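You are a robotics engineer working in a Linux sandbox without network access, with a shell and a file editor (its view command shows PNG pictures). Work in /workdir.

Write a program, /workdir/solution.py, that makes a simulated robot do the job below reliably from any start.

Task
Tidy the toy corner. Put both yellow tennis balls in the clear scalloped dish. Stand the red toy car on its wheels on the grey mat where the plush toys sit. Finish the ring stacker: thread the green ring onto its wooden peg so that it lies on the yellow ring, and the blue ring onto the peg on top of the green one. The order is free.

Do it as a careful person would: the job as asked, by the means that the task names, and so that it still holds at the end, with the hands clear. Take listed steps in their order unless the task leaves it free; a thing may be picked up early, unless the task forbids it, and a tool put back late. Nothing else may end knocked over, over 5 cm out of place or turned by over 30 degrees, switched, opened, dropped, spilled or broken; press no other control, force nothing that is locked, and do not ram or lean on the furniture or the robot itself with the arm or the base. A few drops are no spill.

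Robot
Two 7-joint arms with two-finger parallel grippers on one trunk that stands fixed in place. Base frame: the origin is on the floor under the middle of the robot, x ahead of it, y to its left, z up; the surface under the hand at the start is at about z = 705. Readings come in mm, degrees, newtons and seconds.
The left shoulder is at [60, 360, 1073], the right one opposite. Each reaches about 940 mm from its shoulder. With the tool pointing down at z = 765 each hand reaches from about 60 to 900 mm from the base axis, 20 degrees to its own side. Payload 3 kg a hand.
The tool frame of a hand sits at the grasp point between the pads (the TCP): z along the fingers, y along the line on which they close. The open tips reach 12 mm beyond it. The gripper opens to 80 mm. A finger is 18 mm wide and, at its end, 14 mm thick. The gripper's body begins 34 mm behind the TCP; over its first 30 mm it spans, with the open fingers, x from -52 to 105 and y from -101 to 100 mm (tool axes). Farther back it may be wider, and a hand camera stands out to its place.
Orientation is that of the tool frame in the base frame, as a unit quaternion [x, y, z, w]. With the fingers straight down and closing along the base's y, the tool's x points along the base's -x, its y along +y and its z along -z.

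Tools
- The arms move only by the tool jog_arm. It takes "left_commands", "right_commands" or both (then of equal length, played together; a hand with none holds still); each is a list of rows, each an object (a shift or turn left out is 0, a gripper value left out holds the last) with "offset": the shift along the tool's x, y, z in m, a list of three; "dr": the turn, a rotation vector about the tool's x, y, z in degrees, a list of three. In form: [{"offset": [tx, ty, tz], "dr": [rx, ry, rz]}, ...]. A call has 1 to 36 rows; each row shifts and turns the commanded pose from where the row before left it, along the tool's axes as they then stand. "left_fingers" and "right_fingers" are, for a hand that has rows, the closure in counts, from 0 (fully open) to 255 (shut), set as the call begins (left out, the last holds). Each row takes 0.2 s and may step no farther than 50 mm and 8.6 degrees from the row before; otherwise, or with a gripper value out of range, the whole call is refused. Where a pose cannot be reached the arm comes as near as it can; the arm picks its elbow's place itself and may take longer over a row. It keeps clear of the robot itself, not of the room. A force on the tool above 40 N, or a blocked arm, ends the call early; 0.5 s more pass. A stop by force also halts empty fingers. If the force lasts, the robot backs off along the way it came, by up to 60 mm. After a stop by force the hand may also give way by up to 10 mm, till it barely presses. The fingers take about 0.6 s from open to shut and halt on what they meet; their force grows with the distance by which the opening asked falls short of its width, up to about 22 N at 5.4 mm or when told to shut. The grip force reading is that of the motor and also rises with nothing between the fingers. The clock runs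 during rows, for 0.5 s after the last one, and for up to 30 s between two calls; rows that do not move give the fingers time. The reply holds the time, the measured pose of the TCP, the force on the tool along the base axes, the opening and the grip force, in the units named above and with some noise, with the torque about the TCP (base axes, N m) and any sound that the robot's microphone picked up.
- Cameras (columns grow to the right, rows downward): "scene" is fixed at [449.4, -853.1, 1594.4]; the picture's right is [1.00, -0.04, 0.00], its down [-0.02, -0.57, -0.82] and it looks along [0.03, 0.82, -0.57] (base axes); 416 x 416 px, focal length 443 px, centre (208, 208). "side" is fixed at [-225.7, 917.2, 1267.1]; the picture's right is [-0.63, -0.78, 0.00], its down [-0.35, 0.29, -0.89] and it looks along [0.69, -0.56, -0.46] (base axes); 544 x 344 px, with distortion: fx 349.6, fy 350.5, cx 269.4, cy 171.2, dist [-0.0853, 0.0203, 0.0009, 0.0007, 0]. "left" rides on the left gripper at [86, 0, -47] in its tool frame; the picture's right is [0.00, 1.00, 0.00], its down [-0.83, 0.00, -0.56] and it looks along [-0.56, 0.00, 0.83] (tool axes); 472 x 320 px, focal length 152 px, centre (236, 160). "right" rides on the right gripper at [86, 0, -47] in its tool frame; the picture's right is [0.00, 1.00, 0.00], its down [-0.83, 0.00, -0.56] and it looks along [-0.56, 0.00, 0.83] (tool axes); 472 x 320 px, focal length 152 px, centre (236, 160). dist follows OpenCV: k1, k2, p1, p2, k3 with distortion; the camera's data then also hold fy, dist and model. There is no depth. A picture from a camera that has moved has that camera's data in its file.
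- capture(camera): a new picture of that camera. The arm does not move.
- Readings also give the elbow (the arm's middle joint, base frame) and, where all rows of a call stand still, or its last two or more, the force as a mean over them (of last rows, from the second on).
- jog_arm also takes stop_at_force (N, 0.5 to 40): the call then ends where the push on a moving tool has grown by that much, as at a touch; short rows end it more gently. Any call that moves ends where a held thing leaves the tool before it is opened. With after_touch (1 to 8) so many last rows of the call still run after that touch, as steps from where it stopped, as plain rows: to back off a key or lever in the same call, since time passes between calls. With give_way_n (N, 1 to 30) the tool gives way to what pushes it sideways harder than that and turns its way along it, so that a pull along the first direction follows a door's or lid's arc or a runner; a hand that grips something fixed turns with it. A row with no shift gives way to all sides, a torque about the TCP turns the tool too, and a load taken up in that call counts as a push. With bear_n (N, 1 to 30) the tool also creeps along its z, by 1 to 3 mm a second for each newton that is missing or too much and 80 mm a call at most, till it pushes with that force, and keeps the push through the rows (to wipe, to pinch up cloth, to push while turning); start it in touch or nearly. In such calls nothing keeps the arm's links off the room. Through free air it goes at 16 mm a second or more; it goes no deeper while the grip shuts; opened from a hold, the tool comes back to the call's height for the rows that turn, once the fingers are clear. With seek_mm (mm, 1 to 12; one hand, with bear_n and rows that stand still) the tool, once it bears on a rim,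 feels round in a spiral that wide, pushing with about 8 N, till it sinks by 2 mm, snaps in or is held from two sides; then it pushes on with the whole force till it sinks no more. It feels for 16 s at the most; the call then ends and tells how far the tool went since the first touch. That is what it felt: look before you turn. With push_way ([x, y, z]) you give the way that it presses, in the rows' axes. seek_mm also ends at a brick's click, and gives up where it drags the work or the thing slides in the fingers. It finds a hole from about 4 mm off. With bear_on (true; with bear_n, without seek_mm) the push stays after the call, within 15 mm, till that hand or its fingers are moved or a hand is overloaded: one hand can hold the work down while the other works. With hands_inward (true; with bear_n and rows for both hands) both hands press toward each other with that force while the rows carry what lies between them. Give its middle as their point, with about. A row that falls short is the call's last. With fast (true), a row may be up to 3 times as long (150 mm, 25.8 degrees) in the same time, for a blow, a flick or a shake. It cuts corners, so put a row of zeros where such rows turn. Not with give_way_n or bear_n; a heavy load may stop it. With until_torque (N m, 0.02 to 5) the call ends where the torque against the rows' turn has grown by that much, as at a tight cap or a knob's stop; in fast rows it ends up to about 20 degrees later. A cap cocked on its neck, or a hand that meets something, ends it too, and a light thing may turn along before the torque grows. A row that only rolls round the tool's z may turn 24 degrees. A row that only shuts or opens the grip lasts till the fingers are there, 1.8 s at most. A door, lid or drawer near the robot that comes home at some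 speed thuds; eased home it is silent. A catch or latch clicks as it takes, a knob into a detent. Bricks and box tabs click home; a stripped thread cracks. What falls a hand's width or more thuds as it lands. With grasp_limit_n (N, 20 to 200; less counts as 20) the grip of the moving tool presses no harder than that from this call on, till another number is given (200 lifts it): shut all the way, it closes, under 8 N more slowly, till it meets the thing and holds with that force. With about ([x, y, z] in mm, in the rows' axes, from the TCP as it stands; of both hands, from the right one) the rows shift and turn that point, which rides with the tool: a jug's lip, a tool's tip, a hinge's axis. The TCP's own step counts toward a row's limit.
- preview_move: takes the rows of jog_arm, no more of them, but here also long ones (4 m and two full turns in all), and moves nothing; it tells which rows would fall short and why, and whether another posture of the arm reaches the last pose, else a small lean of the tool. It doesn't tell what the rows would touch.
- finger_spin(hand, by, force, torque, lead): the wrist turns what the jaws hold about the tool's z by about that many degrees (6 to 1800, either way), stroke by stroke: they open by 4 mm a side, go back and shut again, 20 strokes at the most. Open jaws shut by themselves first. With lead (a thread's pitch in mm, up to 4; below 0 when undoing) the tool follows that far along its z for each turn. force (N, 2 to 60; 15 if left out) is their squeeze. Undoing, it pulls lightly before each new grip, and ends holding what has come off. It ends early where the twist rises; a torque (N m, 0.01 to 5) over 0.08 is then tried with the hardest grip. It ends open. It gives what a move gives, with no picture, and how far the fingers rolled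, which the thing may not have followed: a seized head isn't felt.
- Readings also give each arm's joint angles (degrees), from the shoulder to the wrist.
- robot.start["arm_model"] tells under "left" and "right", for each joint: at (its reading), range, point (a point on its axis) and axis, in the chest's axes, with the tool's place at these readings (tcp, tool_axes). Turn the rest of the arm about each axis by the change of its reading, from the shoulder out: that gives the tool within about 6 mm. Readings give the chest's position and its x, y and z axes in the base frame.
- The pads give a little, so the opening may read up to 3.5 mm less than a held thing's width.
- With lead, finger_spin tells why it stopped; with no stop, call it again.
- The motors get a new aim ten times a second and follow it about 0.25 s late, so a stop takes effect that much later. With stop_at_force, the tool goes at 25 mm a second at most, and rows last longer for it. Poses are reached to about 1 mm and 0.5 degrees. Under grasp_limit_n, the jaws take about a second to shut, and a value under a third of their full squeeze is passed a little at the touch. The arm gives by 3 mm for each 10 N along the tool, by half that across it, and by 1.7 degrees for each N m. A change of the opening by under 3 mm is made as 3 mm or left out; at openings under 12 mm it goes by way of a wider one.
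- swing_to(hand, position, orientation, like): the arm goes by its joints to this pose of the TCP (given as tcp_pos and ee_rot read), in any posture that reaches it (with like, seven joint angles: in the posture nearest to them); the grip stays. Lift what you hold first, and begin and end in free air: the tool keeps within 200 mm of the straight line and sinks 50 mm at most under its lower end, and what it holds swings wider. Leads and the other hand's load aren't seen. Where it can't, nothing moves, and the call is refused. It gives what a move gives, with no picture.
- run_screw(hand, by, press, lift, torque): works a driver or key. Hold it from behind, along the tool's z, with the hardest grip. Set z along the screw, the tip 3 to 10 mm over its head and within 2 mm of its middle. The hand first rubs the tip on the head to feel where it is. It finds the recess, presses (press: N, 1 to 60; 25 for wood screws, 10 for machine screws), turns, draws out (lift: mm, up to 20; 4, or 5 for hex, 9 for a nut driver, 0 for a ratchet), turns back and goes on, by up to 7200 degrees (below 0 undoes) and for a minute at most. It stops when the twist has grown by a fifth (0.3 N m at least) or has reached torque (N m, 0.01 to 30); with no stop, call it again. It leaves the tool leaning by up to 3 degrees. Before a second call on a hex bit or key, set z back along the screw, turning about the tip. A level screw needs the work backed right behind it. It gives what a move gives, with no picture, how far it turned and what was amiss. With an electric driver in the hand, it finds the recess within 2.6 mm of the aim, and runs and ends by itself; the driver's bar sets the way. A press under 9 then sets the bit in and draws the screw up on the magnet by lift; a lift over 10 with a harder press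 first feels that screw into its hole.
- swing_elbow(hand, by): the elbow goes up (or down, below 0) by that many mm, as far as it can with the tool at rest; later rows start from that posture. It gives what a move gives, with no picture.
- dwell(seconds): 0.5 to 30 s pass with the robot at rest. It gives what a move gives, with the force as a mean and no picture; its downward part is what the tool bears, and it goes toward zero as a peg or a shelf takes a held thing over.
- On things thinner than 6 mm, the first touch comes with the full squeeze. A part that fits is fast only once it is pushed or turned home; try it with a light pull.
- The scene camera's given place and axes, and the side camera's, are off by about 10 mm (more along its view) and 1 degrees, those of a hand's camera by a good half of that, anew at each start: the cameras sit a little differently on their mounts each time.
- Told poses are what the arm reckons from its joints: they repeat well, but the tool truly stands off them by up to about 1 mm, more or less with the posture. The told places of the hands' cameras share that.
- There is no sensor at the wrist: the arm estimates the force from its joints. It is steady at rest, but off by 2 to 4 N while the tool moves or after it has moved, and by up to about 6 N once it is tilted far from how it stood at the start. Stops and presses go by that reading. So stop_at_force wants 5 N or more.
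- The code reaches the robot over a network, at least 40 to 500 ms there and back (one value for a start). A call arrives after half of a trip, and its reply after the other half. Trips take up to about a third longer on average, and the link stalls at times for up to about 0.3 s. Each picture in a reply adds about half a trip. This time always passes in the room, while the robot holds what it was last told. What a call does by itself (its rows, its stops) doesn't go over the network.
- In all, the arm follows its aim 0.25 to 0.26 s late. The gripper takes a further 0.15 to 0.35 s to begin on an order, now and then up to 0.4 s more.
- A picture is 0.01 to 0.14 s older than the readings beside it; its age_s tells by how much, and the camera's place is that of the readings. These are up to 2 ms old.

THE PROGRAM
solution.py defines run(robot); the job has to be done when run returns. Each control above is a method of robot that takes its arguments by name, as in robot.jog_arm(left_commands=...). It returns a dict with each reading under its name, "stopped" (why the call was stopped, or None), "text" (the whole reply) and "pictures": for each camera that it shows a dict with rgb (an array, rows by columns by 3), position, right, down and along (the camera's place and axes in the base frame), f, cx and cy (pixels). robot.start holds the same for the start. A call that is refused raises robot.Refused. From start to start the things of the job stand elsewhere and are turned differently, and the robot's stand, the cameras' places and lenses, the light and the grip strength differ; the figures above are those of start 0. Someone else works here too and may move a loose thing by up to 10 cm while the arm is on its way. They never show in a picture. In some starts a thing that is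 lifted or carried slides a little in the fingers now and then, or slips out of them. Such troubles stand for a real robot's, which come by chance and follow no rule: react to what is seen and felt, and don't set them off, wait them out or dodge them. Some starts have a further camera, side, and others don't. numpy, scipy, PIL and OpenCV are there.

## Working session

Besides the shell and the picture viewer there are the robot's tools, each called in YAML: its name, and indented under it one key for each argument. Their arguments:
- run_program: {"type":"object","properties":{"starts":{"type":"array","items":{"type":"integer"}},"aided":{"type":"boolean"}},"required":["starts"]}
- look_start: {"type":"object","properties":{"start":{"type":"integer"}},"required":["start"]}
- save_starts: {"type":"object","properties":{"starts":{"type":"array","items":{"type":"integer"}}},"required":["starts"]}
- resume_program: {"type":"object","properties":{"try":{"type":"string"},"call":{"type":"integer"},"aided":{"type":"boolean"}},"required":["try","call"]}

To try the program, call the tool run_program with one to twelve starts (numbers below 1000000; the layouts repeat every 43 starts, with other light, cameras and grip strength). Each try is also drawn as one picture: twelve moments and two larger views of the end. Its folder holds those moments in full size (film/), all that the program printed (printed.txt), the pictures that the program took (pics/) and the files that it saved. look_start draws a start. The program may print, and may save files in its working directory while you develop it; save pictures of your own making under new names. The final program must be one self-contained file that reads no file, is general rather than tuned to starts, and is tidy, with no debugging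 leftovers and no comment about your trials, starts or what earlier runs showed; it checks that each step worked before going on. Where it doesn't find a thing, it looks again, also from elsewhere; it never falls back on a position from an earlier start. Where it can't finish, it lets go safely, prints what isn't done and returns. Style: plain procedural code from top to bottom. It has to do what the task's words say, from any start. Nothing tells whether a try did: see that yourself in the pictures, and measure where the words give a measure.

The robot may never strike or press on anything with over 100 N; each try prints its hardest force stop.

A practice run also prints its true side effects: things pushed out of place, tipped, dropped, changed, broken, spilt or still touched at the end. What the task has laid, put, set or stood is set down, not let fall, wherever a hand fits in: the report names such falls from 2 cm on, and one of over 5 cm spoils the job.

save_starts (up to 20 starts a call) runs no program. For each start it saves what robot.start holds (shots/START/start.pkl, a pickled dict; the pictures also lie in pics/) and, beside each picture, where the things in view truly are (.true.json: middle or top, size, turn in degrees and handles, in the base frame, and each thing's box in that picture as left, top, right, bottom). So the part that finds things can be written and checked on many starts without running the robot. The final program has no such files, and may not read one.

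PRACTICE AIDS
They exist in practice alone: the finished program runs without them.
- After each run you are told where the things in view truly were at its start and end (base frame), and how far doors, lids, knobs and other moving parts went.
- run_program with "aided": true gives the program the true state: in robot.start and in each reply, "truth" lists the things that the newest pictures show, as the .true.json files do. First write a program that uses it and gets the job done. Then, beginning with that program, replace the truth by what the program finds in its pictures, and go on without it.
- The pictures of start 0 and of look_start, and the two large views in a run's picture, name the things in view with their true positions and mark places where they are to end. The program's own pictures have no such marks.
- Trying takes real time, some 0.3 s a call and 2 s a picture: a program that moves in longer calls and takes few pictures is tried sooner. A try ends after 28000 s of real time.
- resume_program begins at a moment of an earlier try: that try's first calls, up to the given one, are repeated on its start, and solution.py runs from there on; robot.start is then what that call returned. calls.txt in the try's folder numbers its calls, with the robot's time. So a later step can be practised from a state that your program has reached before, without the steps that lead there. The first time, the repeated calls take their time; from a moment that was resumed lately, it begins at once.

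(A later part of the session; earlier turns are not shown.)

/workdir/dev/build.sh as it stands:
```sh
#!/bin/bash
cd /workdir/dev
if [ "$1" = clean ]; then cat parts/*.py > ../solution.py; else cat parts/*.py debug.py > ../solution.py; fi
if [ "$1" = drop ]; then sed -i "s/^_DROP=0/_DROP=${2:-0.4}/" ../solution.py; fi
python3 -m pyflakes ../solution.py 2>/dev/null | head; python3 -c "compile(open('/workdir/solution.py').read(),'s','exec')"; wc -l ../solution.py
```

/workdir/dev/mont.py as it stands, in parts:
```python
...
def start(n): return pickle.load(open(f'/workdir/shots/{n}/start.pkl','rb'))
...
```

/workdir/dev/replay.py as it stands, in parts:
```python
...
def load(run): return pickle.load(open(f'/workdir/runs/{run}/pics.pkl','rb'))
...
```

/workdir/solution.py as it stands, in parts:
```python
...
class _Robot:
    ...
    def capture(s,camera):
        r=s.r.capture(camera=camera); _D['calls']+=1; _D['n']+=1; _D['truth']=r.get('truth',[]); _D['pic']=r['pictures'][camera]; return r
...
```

run_program:
  starts: [70,113,80]
  aided: true

```text
start 70: the program ran to its end; ended at 412 s after 167 calls; force stops 0; side effects: none; picture: runs/028_start70/film.png
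truly, at the start (base frame, mm): tennis ball middle [704.0, 239.0, 738.0], turned 25.0 degrees; clear scalloped dish middle [635.0, -55.0, 720.0], turned -24.0 degrees; tennis ball middle [407.0, 322.0, 738.0], turned -144.0 degrees; toy car middle [877.0, -44.0, 736.0], turned -138.0 degrees; grey top top [965.0, 208.0, 705.0], turned -90.0 degrees; green stacking ring middle [419.0, -348.0, 714.0], turned -82.0 degrees; ring stacker middle [920.0, -382.0, 776.0], turned -124.0 degrees; blue stacking ring middle [612.0, -374.0, 714.0], turned -50.0 degrees; left birch drawer middle [481.0, -306.0, 591.0], slid to 0.0 (shut 0.0, open 304.0); red cube block middle [730.0, -590.0, 721.0], turned -90.0 degrees; blue cylinder block middle [708.0, -643.0, 724.0], turned -73.0 degrees
truly, at the end (base frame, mm): tennis ball middle [665.0, -37.0, 742.0], turned 27.0 degrees; clear scalloped dish middle [635.0, -55.0, 720.0], turned -24.0 degrees; tennis ball middle [607.0, -94.0, 742.0], turned -134.0 degrees; toy car middle [882.0, 247.0, 736.0], turned -160.0 degrees; grey top top [965.0, 208.0, 705.0], turned -90.0 degrees; green stacking ring middle [921.0, -382.0, 784.0], turned -28.0 degrees; ring stacker middle [920.0, -382.0, 776.0], turned -124.0 degrees; blue stacking ring middle [921.0, -383.0, 802.0], turned -18.0 degrees
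truly, parts that move: left birch drawer slides from 0 (shut) to 304 (open) mm: 0 at the start, 0 to 0 on the way, 0 at the end; shape sorter lid turns from 0 (shut) to 115 (open) degrees: -0 at the start, -0 to -0 on the way, -0 at the end; top grey drawer slides from 0 (shut) to 296 (open) mm: 0 at the start, 0 to 0 on the way, 0 at the end; front wheels of the red toy car turns from 0 (shut) to 360 (open) degrees: -0 at the start, -54.1 to -0 on the way, -53.8 at the end; rear wheels of the red toy car turns from 0 (shut) to 360 (open) degrees: -0 at the start, -0 to 655.9 on the way, 436.1 at the end; middle grey drawer slides from 0 (shut) to 296 (open) mm: 0 at the start, 0 to 0 on the way, 0 at the end
end t412 pics 43 cpu 90

start 113: the program ran to its end; ended at 434 s after 198 calls; force stops 0; side effects: none; picture: runs/028_start113/film.png
truly, at the start (base frame, mm): tennis ball middle [704.0, 239.0, 738.0], turned 25.0 degrees; clear scalloped dish middle [635.0, -55.0, 720.0], turned -24.0 degrees; tennis ball middle [407.0, 322.0, 738.0], turned -144.0 degrees; toy car middle [877.0, -44.0, 736.0], turned -138.0 degrees; grey top top [965.0, 208.0, 705.0], turned -90.0 degrees; green stacking ring middle [419.0, -348.0, 714.0], turned -82.0 degrees; ring stacker middle [920.0, -382.0, 776.0], turned -124.0 degrees; blue stacking ring middle [612.0, -374.0, 714.0], turned -50.0 degrees; front wheels of the red toy car middle [850.0, -68.0, 721.0], turned to -0.0 degrees (shut 0.0, open 360.0); rear wheels of the red toy car middle [904.0, -20.0, 721.0], turned to -0.0 degrees (shut 0.0, open 360.0)
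truly, at the end (base frame, mm): tennis ball middle [624.0, -17.0, 742.0], turned 26.0 degrees; clear scalloped dish middle [635.0, -55.0, 720.0], turned -24.0 degrees; tennis ball middle [610.0, -101.0, 742.0], turned -148.0 degrees; toy car middle [900.0, 164.0, 736.0], turned -176.0 degrees; grey top top [965.0, 208.0, 705.0], turned -90.0 degrees; green stacking ring middle [920.0, -381.0, 784.0], turned -39.0 degrees; ring stacker middle [920.0, -382.0, 776.0], turned -124.0 degrees; blue stacking ring middle [920.0, -382.0, 802.0], turned -26.0 degrees
truly, parts that move: front wheels of the red toy car turns from 0 (shut) to 360 (open) degrees: -0 at the start, -0 to 13.8 on the way, 13.8 at the end; rear wheels of the red toy car turns from 0 (shut) to 360 (open) degrees: -0 at the start, -1 to 756 on the way, 718.2 at the end; shape sorter lid turns from 0 (shut) to 115 (open) degrees: -0 at the start, -0 to -0 on the way, -0 at the end
t185 STOP jog_arm green z27 the held thing left the tool; the commanded pose i
t185 carry place None (1.3s)
t257 STOP jog_arm blue z28 the held thing left the tool; the commanded pose i
t257 carry place None (2.9s)
end t434 pics 48 cpu 101

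start 80: the program ran to its end; ended at 280 s after 123 calls; force stops 0; side effects: none; picture: runs/028_start80/film.png
truly, at the start (base frame, mm): tennis ball middle [702.0, 328.0, 738.0], turned 84.0 degrees; clear scalloped dish middle [551.0, -35.0, 720.0], turned -20.0 degrees; tennis ball middle [479.0, 299.0, 738.0], turned 140.0 degrees; toy car middle [897.0, -129.0, 736.0], turned 34.0 degrees; grey top top [915.0, 208.0, 705.0], turned -90.0 degrees; green stacking ring middle [382.0, -375.0, 714.0], turned -150.0 degrees; ring stacker middle [824.0, -315.0, 776.0], turned -152.0 degrees; blue stacking ring middle [528.0, -351.0, 714.0], turned 37.0 degrees; yellow stacking ring middle [824.0, -315.0, 766.0], turned -152.0 degrees; orange stacking ring middle [824.0, -315.0, 748.0], turned -152.0 degrees; red stacking ring middle [824.0, -315.0, 730.0], turned -152.0 degrees; red cube block middle [680.0, -590.0, 721.0], turned -90.0 degrees
truly, at the end (base frame, mm): tennis ball middle [562.0, 3.0, 742.0], turned 84.0 degrees; clear scalloped dish middle [551.0, -35.0, 720.0], turned -20.0 degrees; tennis ball middle [538.0, -78.0, 742.0], turned 120.0 degrees; toy car middle [808.0, 88.0, 736.0], turned 58.0 degrees; grey top top [915.0, 208.0, 705.0], turned -90.0 degrees; green stacking ring middle [825.0, -314.0, 784.0], turned 180.0 degrees; ring stacker middle [824.0, -315.0, 776.0], turned -152.0 degrees; blue stacking ring middle [824.0, -316.0, 802.0], turned 57.0 degrees
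truly, parts that move: shape sorter lid turns from 0 (shut) to 115 (open) degrees: -0 at the start, -0 to -0 on the way, -0 at the end; rear wheels of the red toy car turns from 0 (shut) to 360 (open) degrees: 0 at the start, -0.4 to 0 on the way, -0.2 at the end; front wheels of the red toy car turns from 0 (shut) to 360 (open) degrees: 0 at the start, -0.8 to 1.7 on the way, 1.7 at the end
end t280 pics 35 cpu 66
```

```bash
cd /workdir; grep -v '^  #' runs/028_start70/log.txt | cut -c1-230
```

```text
 #4 look 1 right st(q0.81 d527)[ 1.1 -0. ] gr(q1.00 d363)[-3.9  2.9] bl(q1.00 d358)[-1.4  2.2]
 #6 look 2 right di(q0.81 d442)[-3.1  2.3] st(q0.69 d384)[1.  0.8] bl(q1.00 d315)[-1.8  2. ] ca(q0.97 d512)[1.2 4.7]y-1
 #8 look 3 right di(q0.88 d391)[-3.  -1.8] st(q0.66 d532)[ 0.2 -1. ] gr(q0.99 d326)[-2.   0.4] bl(q1.00 d353)[-1.1 -0.1] ca(q0.96 d545)[0.8 1.4]y-1
 #14 look 4 left di(q0.92 d333)[-3.8 -2.1] st(q0.64 d570)[-0.8 -0.7] gr(q0.78 d409)[-2.  -0.1] bl(q0.79 d425)[-1.4 -0.2] ca(q0.83 d494)[-0.5  0.6]y1
 #17 look 5 left ma(q0.40 d345)@[760. -15. 705.] di(q0.79 d303)[-3.6 -2.1] st(q0.68 d514)[-1.  -0.9] ba(q0.91 d418)[-1.3 -1.7] ca(q0.88 d370)[-0.9 -0.3]y-0
 #20 look 6 left ma(q0.31 d459)@[760. -14. 705.] di(q0.51 d388)[-4.  -1.8] ba(q0.88 d390)[-1.7 -1.3] ca(q0.80 d539)[-1.2 -0.4]y-0 ba(q0.88 d364)[-2.5 -1.4]
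t43 survey scene [-5.9  1.  -4.1] [ 0.1 -0.4 -0.3] right [ 0.8 -1.4 14.2] [-0.2  0.1 -0.2] left [-3.3  0.9  0.8] [ 0.2  0.1 -0.7] side [-3.2 -3.3 -0.4] [0.4 0.3 0.1] corner [760.1 -14.1 705. ] (13.1s)
t43 plan_pick car@[876. -44. 736.] right drag c31.7 head 42 lean 30 -> [ 780. -250.  736.] (4.0s)
 #27 look 7 right ma(q0.62 d258)@[760. -14. 705.] di(q0.92 d305)[-3.6 -1.4] st(q0.40 d381)[-1.  -0.6] ba(q0.36 d395)[-1.4 -0.8] ca(q1.00 d201)[-0.5 -0.1]y-0
t62 plan_pick car@[877. -44. 736.] right drag c28.8 head 42 lean 30 -> [ 780. -250.  736.] (4.0s)
 #30 look 8 right ca(q0.91 d103)[-0.2  0.2]y0
t78 grasp car right drag True (0.2s)
t86 carry drag [ 780.8 -250.7  736.1] (1.2s)
 #36 look 9 right di(q0.73 d313)[-3.4 -1.4] st(q0.76 d273)[-1.2  0.2] bl(q0.61 d302)[-1.6 -0.4] ca(q0.99 d200)[-1.7  0.3]y-0
      moved toy car [877.0, -44.0, 736.0] -> [781.0, -251.0, 736.0]
t90 plan_pick car@[ 779. -251.  736.] right shift c30.6 head 26 lean 24 -> [540. 170. 736.] (2.6s)
 #38 look 10 right ma(q0.36 d338)@[761. -15. 705.] di(q0.63 d334)[-3.1 -1.3] st(q0.68 d278)[-1.   0.2] bl(q0.65 d350)[-1.7 -0.4] ca(q0.97 d224)[0.7 1.5]y-0
t95 plan_pick car@[ 782. -250.  736.] right shift c31.2 head 26 lean 35 -> [555. 170. 736.] (2.8s)
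 #41 look 11 right st(q0.68 d223)[-2.8  1.9] ca(q0.92 d130)[-0.7  0.3]y0
t110 grasp car right shift True (0.3s)
 #46 look 12 right ba(q0.47 d163)[-0.7 -0.5] caH[-0.1 -0.4 -0.5]y-0
      moved toy car [781.0, -251.0, 736.0] -> [555.0, 171.0, 754.0]
t121 carry shift [555. 170. 736.] (1.5s)
t124 glide short by [-0.   0.1 14.3] (0.0s)
t124 lower True z 0.3 (0.0s)
 #50 look 13 right ma(q0.49 d375)@[761. -15. 705.] di(q0.67 d328)[-3.2 -1.2] ba(q0.91 d274)[-0.2 -0.3] ca(q0.99 d227)[1.4 1.3]y-1 ba(q0.77 d315)[-1.9 -0.8]
      moved toy car [555.0, 171.0, 754.0] -> [555.0, 170.0, 736.0]
t128 plan_pick car@[556. 171. 736.] left place c5.9 head 18 lean 12 -> [856. 165. 736.] (3.1s)
 #56 look 14 left di(q0.67 d334)[-3.4 -1. ] ba(q0.68 d243)[-2.1 -0.1] gr(q0.41 d632)[-2.2 -0.4] ca(q0.97 d232)[-2.4  0.5]y-0 ba(q0.81 d332)[-2.3 -0.8]
t144 plan_pick car@[553. 171. 736.] left place c4.7 head 19 lean 12 -> [855. 165. 736.] (2.0s)
 #59 look 15 left ca(q0.99 d136)[-1.1  0.3]y-0 ba(q0.94 d271)[-2.5 -1. ]
t158 grasp car left place True (0.2s)
 #63 look 16 scene ma(q0.48 d1143)@[761. -15. 705.] di(q0.81 d1102)[-3.5 -1.1] st(q0.85 d885)[-1.3 -0.8] gr(q1.00 d989)[-2.2 -0.4] bl(q1.00 d926)[-1.9 -0.3] caH[-1.4 -1.4 -0.3]y0 ba(q0.63 d1435)[-2.4 -0.8] ca?(q0.65 d1443)[383.  2
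      moved toy car [555.0, 170.0, 736.0] -> [686.0, 125.0, 755.0]
 #65 look 17 left caH[-15.1  -6.7  18.2]y-1
      moved toy car [686.0, 125.0, 755.0] -> [881.0, 247.0, 736.0]
t168 carry place [865.7 240.2 736. ] (2.9s)
t170 glide short by [ 0.7 -0.  32.2] (0.0s)
t171 glide short by [ 0.8 -0.1 32.2] (0.0s)
t171 lower True z 18.2 (0.0s)
 #70 look 18 left ma(q0.55 d421)@[760. -15. 705.] ba(q0.72 d329)[-1.5 -0.5] ca(q0.97 d246)[-0.5 -1. ]y-0
t176 plan_pick green@[ 417. -348.  714.] right place c5.9 head -100 lean 44 -> [ 919. -383.  784.] (3.0s)
 #75 look 19 right gr(q1.00 d224)[-1.3  0.7] bl(q1.00 d294)[-1.8 -0.1]
t191 plan_pick green@[ 418. -347.  714.] right place c5.4 head -100 lean 44 -> [ 919. -383.  784.] (2.2s)
 #78 look 20 right gr(q0.93 d122)[-1.4  0.4] bl(q0.52 d231)[-2.1  0.3]
t204 grasp green right place True (0.1s)
 #82 look 21 scene ma(q0.75 d1146)@[761. -15. 705.] st(q0.85 d884)[-1.  -1.1] ba(q0.88 d1320)[-1.2 -0.7] grH[ 0.1 -0.   0. ] bl(q1.00 d926)[-1.9  0.1] ca(q0.91 d1336)[-0.8 -0.8]y-0 ba(q0.60 d1435)[-2.1 -0.8] ca?(q0.65 d1444)[187.4
      moved green stacking ring [419.0, -348.0, 714.0] -> [692.0, -274.0, 735.0]
    load green was [-3.4 -0.   6.9] now [-3.2  1.1  5.3] 
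 #84 look 22 right st(q0.70 d218)[-1.4  0. ] grH[-1.6  0.3  1.4]
      moved green stacking ring [692.0, -274.0, 735.0] -> [863.0, -326.0, 872.0]
t217 carry place [ 918.6 -382.   784. ] (4.0s)
    load green was [-3.2  1.1  5.3] now [-3.5  1.4  6. ] 
 #86 look 23 right grH[-1.8 -0.5  1.1]tilt4
      moved green stacking ring [863.0, -326.0, 872.0] -> [920.0, -382.0, 871.0]
t226 glide short by [ 0.7 -0.1 17.6] (0.0s)
t226 lower True z 3.6 (0.6s)
 #90 look 24 right gr(q1.00 d225)[-0.7  0.1]
      moved green stacking ring [920.0, -382.0, 871.0] -> [921.0, -382.0, 784.0]
t231 plan_pick blue@[ 610. -374.  715.] right place c4.4 head -80 lean 44 -> [ 919. -383.  802.] (1.7s)
 #92 look 25 right st(q0.83 d367)[-1.  -0.8] bl(q1.00 d224)[-1.6 -0.2]
t236 plan_pick blue@[ 610. -374.  714.] right place c3.9 head -80 lean 44 -> [ 919. -383.  802.] (1.6s)
 #95 look 26 right bl(q0.97 d122)[-1.6  0. ]
t249 grasp blue right place True (0.1s)
 #99 look 27 scene ma(q0.78 d1146)@[761. -15. 705.] st(q0.49 d885)[-1.  -0.9] ba(q0.88 d1321)[-1.3 -0.7] gr(q0.88 d861)[-0.5  0.3] blH[-1.   0.5 -0.6] ca(q0.91 d1335)[-1.1 -0.7]y-0 ba(q0.60 d1435)[-2.  -0.8] ca?(q0.65 d1444)[187.4
      moved blue stacking ring [612.0, -374.0, 714.0] -> [699.0, -356.0, 732.0]
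    load blue was [-4.   0.   6.1] now [-3.7  1.   5.3] 
 #101 look 28 right gr(q0.88 d183)[-0.5 -0.5] blH[-1.5 -0.5  0.5]
      moved blue stacking ring [699.0, -356.0, 732.0] -> [867.0, -322.0, 873.0]
t259 carry place [ 919.  -382.9  802. ] (4.0s)
    load blue was [-3.7  1.   5.3] now [-3.8  1.2  5.3] 
 #103 look 29 right blH[-1.8  0.2  1. ]
      moved blue stacking ring [867.0, -322.0, 873.0] -> [920.0, -383.0, 873.0]
t268 glide short by [ 1.1  0.1 14.5] (0.0s)
t268 lower True z 0.5 (0.5s)
 #107 look 30 right bl(q1.00 d218)[-1.1  0.1]
      moved blue stacking ring [920.0, -383.0, 873.0] -> [921.0, -383.0, 802.0]
t272 plan_pick ball@[703. 238. 738.] left place c4.1 head -165 lean 0 -> [668. -56. 743.] (1.6s)
 #112 look 31 left ma(q0.71 d356)@[761. -15. 705.] ba(q0.92 d220)[-1.4 -1.1] ca(q0.89 d338)[-0.7 -0.6]y-0
t285 plan_pick ball@[703. 238. 738.] left place c3.2 head -165 lean 0 -> [667. -47. 743.] (1.6s)
 #115 look 32 left ma(q0.49 d299)@[760. -15. 705.] ba(q0.93 d134)[-1.3 -0.7]
t299 grasp ball left place True (0.4s)
 #119 look 33 scene ma(q0.75 d1143)@[761. -15. 705.] di(q0.82 d1101)[-3.3 -1.1] st(q0.52 d885)[-1. -1.] baH[-0.8 -0.6  4.8] bl(q0.84 d844)[-1.   0.1] ca(q0.93 d1336)[-0.9 -0.6]y-0 ba(q0.60 d1435)[-1.9 -0.9] ca?(q0.61 d1444)[187.4 
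 #121 look 34 left baH[-1.7 -1.5  5. ]
t308 carry place [662.9 -38.1 743. ] (3.0s)
t312 lower True z -0.4 (0.0s)
 #126 look 35 left ma(q0.80 d302)@[760. -15. 705.] di(q0.77 d215)[-6.1 -1.6] st(q0.74 d506)[-1.  -1.1] ba(q0.92 d222)[-2.4 -1.2] gr(q0.57 d497)[-0.6 -0. ] gr?(q0.47 d687)[ 140.  -119.2]
t316 plan_pick ball@[405. 321. 738.] right place c7.9 head 45 lean 30 -> [595. -90. 748.] (2.7s)
 #133 look 36 right ba(q0.94 d219)[-0.4 -0.5]
t334 plan_pick ball@[407. 321. 738.] right place c6.9 head 45 lean 30 -> [608. -98. 748.] (2.6s)
 #136 look 37 right ba(q0.96 d119)[-0.4 -0.7]
t348 grasp ball right place True (0.1s)
 #140 look 38 scene ma(q0.78 d1142)@[761. -15. 705.] di(q0.78 d1100)[-3.5 -1.1] st(q0.52 d885)[-1.3 -1.2] ba(q0.87 d1108)[-2.1 -0.9] bl(q0.84 d843)[-1.1  0.2] ca(q0.91 d1335)[-1.  -0.6]y-0 baH[ 0.2 -1.   7.7] ca?(q0.65 d1443)[187.
 #142 look 39 right di(q0.56 d125)[-3.8  1.9] ba(q0.94 d123)[-1.5 -0.8] baH[-0.3 -1.3  6.9]
t359 carry place [607.2 -94.7 743. ] (2.8s)
t364 lower True z -0.2 (0.0s)
 #147 look 40 right di(q0.82 d226)[-3.8 -1. ] ba(q0.95 d227)[-1.4 -0.4] ba(q0.95 d220)[-0.5 -0.6]
 #154 look 41 left ma(q0.53 d397)@[760. -15. 705.] ca(q0.99 d236)[-2.8 -1.8]y-1
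t383 check_on car True (2.3s)
 #162 look 42 right bl(q0.97 d156)[-1.3 -0.1]
t400 check_on blue True (2.3s)
 #165 look 43 right di(q0.79 d231)[-3.8 -0.1] ba(q0.94 d222)[-1.5 -0.3] ba(q0.95 d236)[-0.8 -0.4]
t406 check_on ball True (1.1s)
end t412 pics 43 cpu 90
scene [-8.5  1.  -2.1] [ 0.1 -0.2 -0.3] right [ 0.7  1.  14.5] [ 0.1  0.2 -0.2] left [-2.6 -1.1  0.8] [-0.   0.1 -0.6] side [-3.8 -3.4  1.3] [0.4 0.3 0.2]
```

View /workdir/runs/028_start70/film.png

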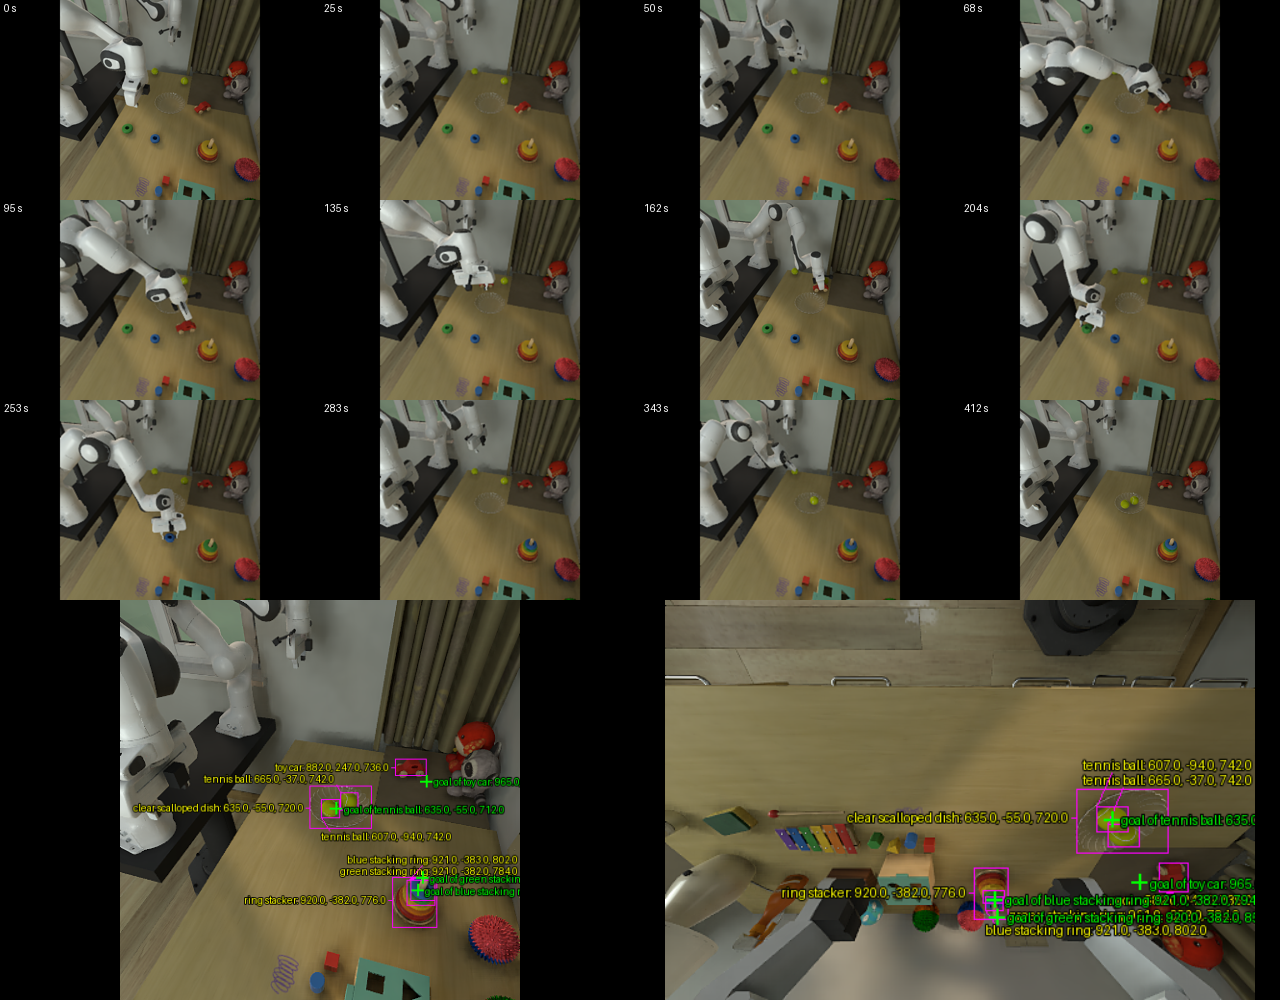

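```bash
cd /workdir; wc -l runs/027_start70/calls.txt; tail -60 runs/027_start70/calls.txt | cut -c1-150; grep -n "arm_model" dev/parts/*.py
```

```text
207 runs/027_start70/calls.txt
148 363.6 s capture
149 366.6 s jog_arm
150 371.5 s jog_arm
151 371.7 s capture
152 374.6 s jog_arm
153 376.5 s jog_arm
154 381.6 s jog_arm
155 381.9 s capture
156 386.7 s jog_arm
157 386.9 s capture
158 388.3 s jog_arm
159 391.0 s jog_arm
160 392.3 s jog_arm
161 395.1 s jog_arm
162 395.3 s capture
163 401.2 s swing_to
164 401.5 s capture
165 407.1 s swing_to
166 410.1 s swing_to
167 412.6 s swing_to
168 415.4 s swing_to
169 415.7 s capture
170 421.2 s swing_to
171 423.8 s swing_to
172 426.2 s swing_to
173 429.9 s swing_to
174 432.1 s swing_to
175 432.4 s capture
176 438.6 s swing_to
177 441.5 s swing_to
178 444.8 s swing_to
179 447.2 s swing_to
180 447.4 s capture
181 452.9 s swing_to
182 453.1 s capture
183 457.8 s swing_to
184 458.0 s capture
185 463.1 s swing_to
186 465.0 s swing_to
187 467.0 s swing_to
188 470.8 s swing_to
189 473.0 s swing_to
190 473.2 s capture
191 478.9 s swing_to
192 479.1 s capture
193 483.7 s swing_to
194 486.6 s swing_to
195 490.0 s swing_to
196 492.6 s swing_to
197 495.0 s swing_to
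198 496.2 s swing_to
199 496.4 s capture
200 500.2 s swing_to
201 502.3 s swing_to
202 504.8 s swing_to
203 508.6 s swing_to
204 510.8 s swing_to
205 511.0 s capture
206 515.0 s swing_to
207 517.2 s swing_to
dev/parts/30_room.py:119:    model, chest = start["arm_model"][side], np.array(start["chest position"], float)
```

```bash
cd /workdir; cat dev/parts/30_room.py
```

```text
# ---------------------------------------------------------------- free space

def count_votes(world, view):
    """Each voxel gets a vote for being free where bare table shows behind it, and against where it doesn't."""
    bare = (np.abs(view["red"]) < 0.17) & (view["blue"] > -0.24) & (view["blue"] < 0.32)
    useful = on_table(world, back_project(world, view, view["pixels"], TABLE)) & ~view["hidden"]
    things = real_things(world)
    for spot in world["anchors"]:
        kind = spot["track"]["kind"]
        if any(spot["track"] is thing for thing in things):
            radius, top = BULK[kind][-1][0] + (40 if kind == "car" else 6), max(height for _, height in BULK[kind])
            hull = lathe([(radius, 0), (radius, top / 2), (25 if kind == "stacker" else radius, top + 4)], 12)
            useful &= ~silhouette(world, view, [hull], spot["pos"] - MIDDLE_HEIGHT[kind] * UP, np.eye(3))
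    verdict = np.where(useful, ndimage.binary_erosion(bare) + 2 * ~bare, 0).astype(np.uint8)
    origin = camera_pose(world, view)[0]
    near = (apart(VOXELS, origin) < 520) & (VOXELS[..., 2] < origin[2] - 40)
    pixels = project(world, view, VOXELS[near])
    votes = ndimage.map_coordinates(verdict, [pixels[:, 1], pixels[:, 0]], order=0)
    world["free votes"][near] += votes == 1
    world["full votes"][near] += votes == 2


def clutter_heights(world):
    """A height map of the toys that are not part of the job: the full voxels that stand on the table."""
    while world["views"]:
        count_votes(world, world["views"].pop())
    full = (world["full votes"] >= 2) & (world["free votes"] <= 0.1 * world["full votes"])
    full = ndimage.binary_opening(full, np.ones((2, 2, 1)))
    for level in range(1, full.shape[2]):
        full[..., level] &= ndimage.binary_dilation(full[..., level - 1])
    heights = ndimage.maximum_filter((full * (VOXELS[..., 2] - TABLE + 10)).max(2), 3)
    cells = (MAP - VOXELS[0, 0, 0, :2]) / 8
    return ndimage.map_coordinates(heights, [cells[..., 0], cells[..., 1]], order=0)


def height_map(world, without):
    """The height above the table of everything in the room, but for the things named."""
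    heights = clutter_heights(world)
    heights[MAP[..., 0] < 200] = 44
    for arm in world["arms"].values():
        heights[apart(MAP, arm["points"][0]) < 90] = 430
    if world["corner"] is not None:
        x, y = np.moveaxis(MAP - world["corner"][:2], -1, 0)
        heights[(x > PLUSH_TOYS[0]) & (y > PLUSH_TOYS[1])] = 280
        heights[(x > BACK_WALL) | (y > LEFT_WALL) | ((x > CURTAIN[0]) & (y > CURTAIN[1]))] = 2000
    for thing in real_things(world):
        if not any(thing is other for other in without):
            offsets = MAP - thing["pos"][:2]
            if thing["kind"] == "car":
                axis = thing["rot"][:2, 0]
                offsets = offsets - np.clip(offsets @ axis, -32, 32)[..., None] * axis
            radii, tops = np.array(BULK[thing["kind"]], float).T
            foot = max(0.0, round(thing["pos"][2] - MIDDLE_HEIGHT[thing["kind"]] - TABLE - 0.4))
            heights = np.maximum(heights, np.interp(np.linalg.norm(offsets, axis=-1), radii, tops + foot, right=0))
    return heights


def floor_maps(world, *without):
    """For spheres of several sizes: how low their middles may go at each place. The table is left out."""
    heights = height_map(world, without)
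    floors = np.zeros((len(MAP_RADII), *heights.shape), np.float32)
    for below, level in zip((0, *MAP_LEVELS), MAP_LEVELS):
        gaps = cv2.distanceTransform((heights <= below).astype(np.uint8), cv2.DIST_L2, 5) * MAP_CELL
        for floor, radius in zip(floors, MAP_RADII):
            near = gaps < radius
            floor[near] = np.maximum(floor[near], TABLE + level + np.sqrt(radius ** 2 - gaps[near] ** 2))
    return floors


def lift_needed(floors, spheres, margin):
    """How far a body of spheres (x, y, z, radius) has to rise to keep the margin; below zero if it has room."""
    size = np.minimum(np.searchsorted(MAP_RADII, spheres[..., 3] + margin), len(MAP_RADII) - 1)
    cells = np.clip(np.round((spheres[..., :2] - MAP[0, 0]) / MAP_CELL), 0, np.array(MAP.shape[:2]) - 1).astype(int)
    return (floors[size, cells[..., 0], cells[..., 1]] - spheres[..., 2]).max(-1)


def lift_over(floors, spheres, margin, beside_wall):
    """The lift needed, and where a wall is so near that no lift helps and the smaller margin has to do."""
    lift = lift_needed(floors, spheres, margin)
    walled = lift > 1000
    lift[walled] = lift_needed(floors, spheres[walled], beside_wall)
    return lift, walled


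def tightness(floors, spheres):
    """A cost for little room round a body, infinite where it would touch something."""
    tight = [lift_needed(floors, spheres, margin) > 0 for margin in (2, 7, 14, 26)]
    return np.where(tight[0], np.inf, 4.0 * tight[1] + 2.0 * tight[2] + 0.7 * tight[3])


def place_spheres(spheres, pos, rot):
    centres = pos[..., None, :] + spheres[..., :3] @ np.swapaxes(rot, -1, -2)
    return np.concatenate([centres, np.broadcast_to(spheres[..., 3:], (*centres.shape[:-1], 1))], -1)


def hand_spheres(opening):
    """Spheres that cover the fingers, the palm, the camera and the wrist, in the tool frame."""
    fingers = [(0, side * (opening / 2 + out), z, radius)
               for side in (-1, 1) for out, z, radius in ((6, 4, 10), (9, -10, 11), (15, -25, 14))]
    palm = [(x, y, -48, 16) for x in (-9, 9) for y in range(-88, 89, 22)]
    palm += [(0, y, -75, 32) for y in range(-70, 71, 35)]
    camera = [(-38, -12, -62, 20), (-38, 12, -62, 20), (94, 0, -66, 22), (60, 0, -82, 16), (30, 0, -95, 20)]
    wrist = [(0, 0, -120, 52), (0, 0, -165, 52), (0, 0, -207, 56), (0, 0, -245, 52)]
    return np.array(fingers + palm + camera + wrist, float)


def load_spheres(kind):
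    """Spheres that cover a thing, round its middle."""
    if kind == "ball":
        return np.array([(0, 0, 0, BALL_RADIUS)])
    if kind == "car":
        return np.array([(x, y, -13, 21) for x in (-42, 0, 42) for y in (-12, 12)] + [(-9, 0, 10, 24)], float)
    return np.array([(0, 0, 2, 11)] + [(*spot, 2, 11) for spot in circle(12) * (RING_RADIUS[kind] - 10)], float)


# ---------------------------------------------------------------- the arms' joints

def make_arm(start, side):
    model, chest = start["arm_model"][side], np.array(start["chest position"], float)
    axes = np.array(model["axis"], float)
    return {"at": np.array(model["at"], float), "range": np.array(model["range"], float).T,
            "points": np.array(model["point"], float) + chest, "axes": axes / np.linalg.norm(axes, axis=1)[:, None],
            "tcp": np.array(model["tcp"], float) + chest, "neighbour": np.zeros((1, 4)),
            "rot": Rotation.from_matrix(np.array(model["tool_axes"], float).T).as_matrix()}


def joints(world, side):
    return np.array(world["reading"][side + "_joint angles"], float)


def forward(arm, angles):
    """The tool's place and axes, and each joint's point and axis, for any number of postures."""
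    turns = np.radians(angles - arm["at"])[..., None, None]
    spin = cross_matrix(arm["axes"])
    turns = np.eye(3) + np.sin(turns) * spin + (1 - np.cos(turns)) * (spin @ spin)
    rot, shift = np.broadcast_to(np.eye(3), (*angles.shape[:-1], 3, 3)), 0.0
    points, axes = [], []
    for joint, (point, axis) in enumerate(zip(arm["points"], arm["axes"])):
        points.append(rot @ point + shift)
        axes.append(rot @ axis)
        rot = rot @ turns[..., joint, :, :]
        shift = points[-1] - rot @ point
    return rot @ arm["tcp"] + shift, rot @ arm["rot"], np.stack(points, -2), np.stack(axes, -2)


def solve_joints(arm, pos, rot, angles, steps, settle=0):
    """Move each posture to its tool pose, in the first steps also untwisting the arm. Tells which ones got there."""
    for step in range(steps + 1):
        tcp, tool, points, axes = forward(arm, angles)
        miss = np.hstack([(pos - tcp) / 300, Rotation.from_matrix(rot @ tool.swapaxes(1, 2)).as_rotvec()])
        if step == steps:
            return angles, np.linalg.norm(miss, axis=1) < 0.006
        slopes = np.concatenate([np.cross(axes, tcp[:, None] - points) / 300, axes], 2)
        damping = (0.05 * np.sum(miss ** 2, 1) + 1e-5)[:, None, None] * np.eye(6)
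        inverse = slopes @ np.linalg.inv(slopes.swapaxes(1, 2) @ slopes + damping)
        change = inverse @ miss[..., None]
        if step < settle:
            low, high = arm["range"]
            ease = np.clip(angles, low + 25, high - 25) - angles - angles * (0, 0, 0.3, 0, 0.08, 0, 0)
            ease = np.radians(0.6 * ease)[..., None]
            change = change + ease - inverse @ (slopes.swapaxes(1, 2) @ ease)
        change = change[..., 0] * np.minimum(1, 0.4 / (np.abs(change).max(1) + 1e-9))
        angles = np.clip(angles + np.degrees(change), arm["range"][0] + 4, arm["range"][1] - 4)


def find_postures(arm, pos, rot):
    """Postures for tool poses, from several first guesses. Returns the index of each one's pose, and its angles."""
    wrists = np.array([(0, 50, roll) for roll in (-175, -110, -40, 30, 95)]
                      + [(twist, 30, roll) for roll in (-120, 30) for twist in (-75, 75)])
    index = np.repeat(np.arange(len(pos)), len(wrists))
    base = heading_of(pos - 200 * rot[:, :, 2] - arm["points"][0]) * np.sign(arm["axes"][0, 2])
    guesses = np.column_stack([base[index], np.tile((25, 0, 100), (len(index), 1)), np.tile(wrists, (len(pos), 1))])
    angles, reached = solve_joints(arm, pos[index], rot[index], guesses, 36, settle=26)
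    index, angles = index[reached], angles[reached]
    distinct = np.unique(np.column_stack([index, np.round(angles / 25)]), axis=0, return_index=True)[1]
    return index[distinct], angles[distinct]


def trace(arm, angles, positions, rots):
    """Follow paths of tool poses from the given postures. Returns the postures, and which paths were followed."""
    postures, followed = [], True
    for step in range(positions.shape[1]):
        angles, reached = solve_joints(arm, positions[:, step], rots[:, step], angles, 4)
        postures.append(angles)
        followed = followed & reached
    return np.stack(postures, 1), followed


def arm_spheres(arm, angles):
    """Spheres that cover the elbow, the forearm and the wrist. The two arms are mirror images."""
    _, _, points, axes = forward(arm, angles)
    elbow, wrist, hinge = points[..., 3, :], points[..., 4, :], axes[..., 5, :] * np.sign(arm["axes"][0, 2])
    back = axes[..., 4, :] * np.sign(np.sum(axes[..., 4, :] * (elbow - wrist), -1, keepdims=True))
    parts = [(points[..., 2, :], 62), (elbow + 55 * axes[..., 3, :], 60), (elbow - 55 * axes[..., 3, :], 60),
             (wrist + 300 * back, 62), (wrist + 220 * back, 60), (wrist + 150 * back + 50 * hinge, 56),
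             (wrist + 75 * back + 78 * hinge, 48), (wrist + 74 * hinge, 54), (wrist, 55),
             ((wrist + points[..., 6, :]) / 2, 54)]
    spheres = [np.concatenate([centre, np.full_like(centre[..., :1], radius)], -1) for centre, radius in parts]
    return np.stack(spheres, -2)


def body_spheres(arm, angles):
    pos, rot, _, _ = forward(arm, angles)
    return np.concatenate([arm_spheres(arm, angles), place_spheres(hand_spheres(80.0), pos, rot)], -2)


def least_gap(spheres, others):
    gaps = cdist(spheres[..., :3].reshape(-1, 3), others[:, :3]) - others[:, 3]
    return (gaps.min(1).reshape(spheres.shape[:-1]) - spheres[..., 3]).min(-1)


def strain(arm, floors, angles):
    """A cost for postures near a joint's stop, at full stretch, twisted, or close to the room or the resting arm."""
    slack = np.minimum(angles - arm["range"][0], arm["range"][1] - angles)
    cost = (np.clip(1 - slack / 22, 0, 1) ** 2).sum(-1) * 6 + np.clip((55 - angles[..., 3]) / 25, 0, 2) ** 2 * 2
    cost += (np.abs(angles[..., 2]) / 70) ** 2 + (np.abs(angles[..., 4]) / 130) ** 2
    spheres = arm_spheres(arm, angles)
    height = (spheres[..., 2] - spheres[..., 3]).min(-1) - TABLE
    cost += 3.0 * (lift_needed(floors, spheres, 40) > 0) + np.clip(40 - height, 0, None) / 10
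    touching = (lift_needed(floors, spheres, 10) > 0) | (height < 8) | (least_gap(spheres, arm["neighbour"]) < 70)
    return np.where(touching, np.inf, cost)
```

save_starts:
  starts: [70]

```text
shots/70: start.pkl, pics/000_scene.true.json, pics/000_right.true.json, pics/000_left.true.json, pics/000_side.true.json
```

```bash
cd /workdir; python3 - <<'E'
import pickle, json, numpy as np
s=pickle.load(open('shots/70/start.pkl','rb'))
def plain(x):
    if isinstance(x,dict): return {k:plain(v) for k,v in x.items()}
    if isinstance(x,(list,tuple,np.ndarray)): return [plain(v) for v in x]
    if isinstance(x,np.generic): return x.item()
    return x
extra={'arm_model':plain(s['arm_model']),'chest position':plain(s['chest position'])}
open('/tmp/resume_tail.py','w').write('''
_EXTRA=%r
_run1=run
class _R2:
    def __init__(s,r):
        s.r=r; st=dict(_EXTRA); st.update({k:v for k,v in r.dwell(seconds=0.5).items()})
        st['pictures']={c:r.capture(camera=c)['pictures'][c] for c in ('scene','right','left','side')}
        s.start=st
    def __getattr__(s,k): return getattr(s.r,k)
def run(robot): _run1(_R2(robot))
'''%extra)
E
dev/build.sh; cat /tmp/resume_tail.py >> solution.py; python3 -c "compile(open('/workdir/solution.py').read(),'s','exec')"
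```

```text
1590 ../solution.py
```

resume_program:
  try: "027_start70"
  call: 207
  aided: true

```text
start 70: the program ran to its end; ended at 636 s after 55 calls; force stops 0; side effects: none; picture: runs/030_start70/film.png
truly, at the start (base frame, mm): tennis ball middle [704.0, 239.0, 738.0], turned 25.0 degrees; clear scalloped dish middle [635.0, -55.0, 720.0], turned -24.0 degrees; tennis ball middle [407.0, 322.0, 738.0], turned -144.0 degrees; toy car middle [877.0, -44.0, 736.0], turned -138.0 degrees; grey top top [965.0, 208.0, 705.0], turned -90.0 degrees; green stacking ring middle [419.0, -348.0, 714.0], turned -82.0 degrees; ring stacker middle [920.0, -382.0, 776.0], turned -124.0 degrees; blue stacking ring middle [612.0, -374.0, 714.0], turned -50.0 degrees; left birch drawer middle [481.0, -306.0, 591.0], slid to 0.0 (shut 0.0, open 304.0); red cube block middle [730.0, -590.0, 721.0], turned -90.0 degrees; blue cylinder block middle [708.0, -643.0, 724.0], turned -73.0 degrees
truly, at the end (base frame, mm): tennis ball middle [584.0, -103.0, 742.0], turned -54.0 degrees; clear scalloped dish middle [635.0, -55.0, 720.0], turned -24.0 degrees; tennis ball middle [651.0, -20.0, 742.0], turned -144.0 degrees; toy car middle [885.0, 196.0, 736.0], turned -170.0 degrees; grey top top [965.0, 208.0, 705.0], turned -90.0 degrees; green stacking ring middle [921.0, -380.0, 784.0], turned -37.0 degrees; ring stacker middle [920.0, -382.0, 776.0], turned -124.0 degrees; blue stacking ring middle [920.0, -383.0, 802.0], turned -20.0 degrees
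truly, parts that move: left birch drawer slides from 0 (shut) to 304 (open) mm: 0 at the start, 0 to 0 on the way, 0 at the end; shape sorter lid turns from 0 (shut) to 115 (open) degrees: -0 at the start, -0 to -0 on the way, -0 at the end; top grey drawer slides from 0 (shut) to 296 (open) mm: 0 at the start, 0 to 0 on the way, 0 at the end; front wheels of the red toy car turns from 0 (shut) to 360 (open) degrees: -0 at the start, -425 to 0.1 on the way, -423.8 at the end; rear wheels of the red toy car turns from 0 (shut) to 360 (open) degrees: -0 at the start, -432.8 to 0.2 on the way, -432.7 at the end; middle grey drawer slides from 0 (shut) to 296 (open) mm: 0 at the start, 0 to 0 on the way, 0 at the end
end t636 pics 14 cpu 25
```

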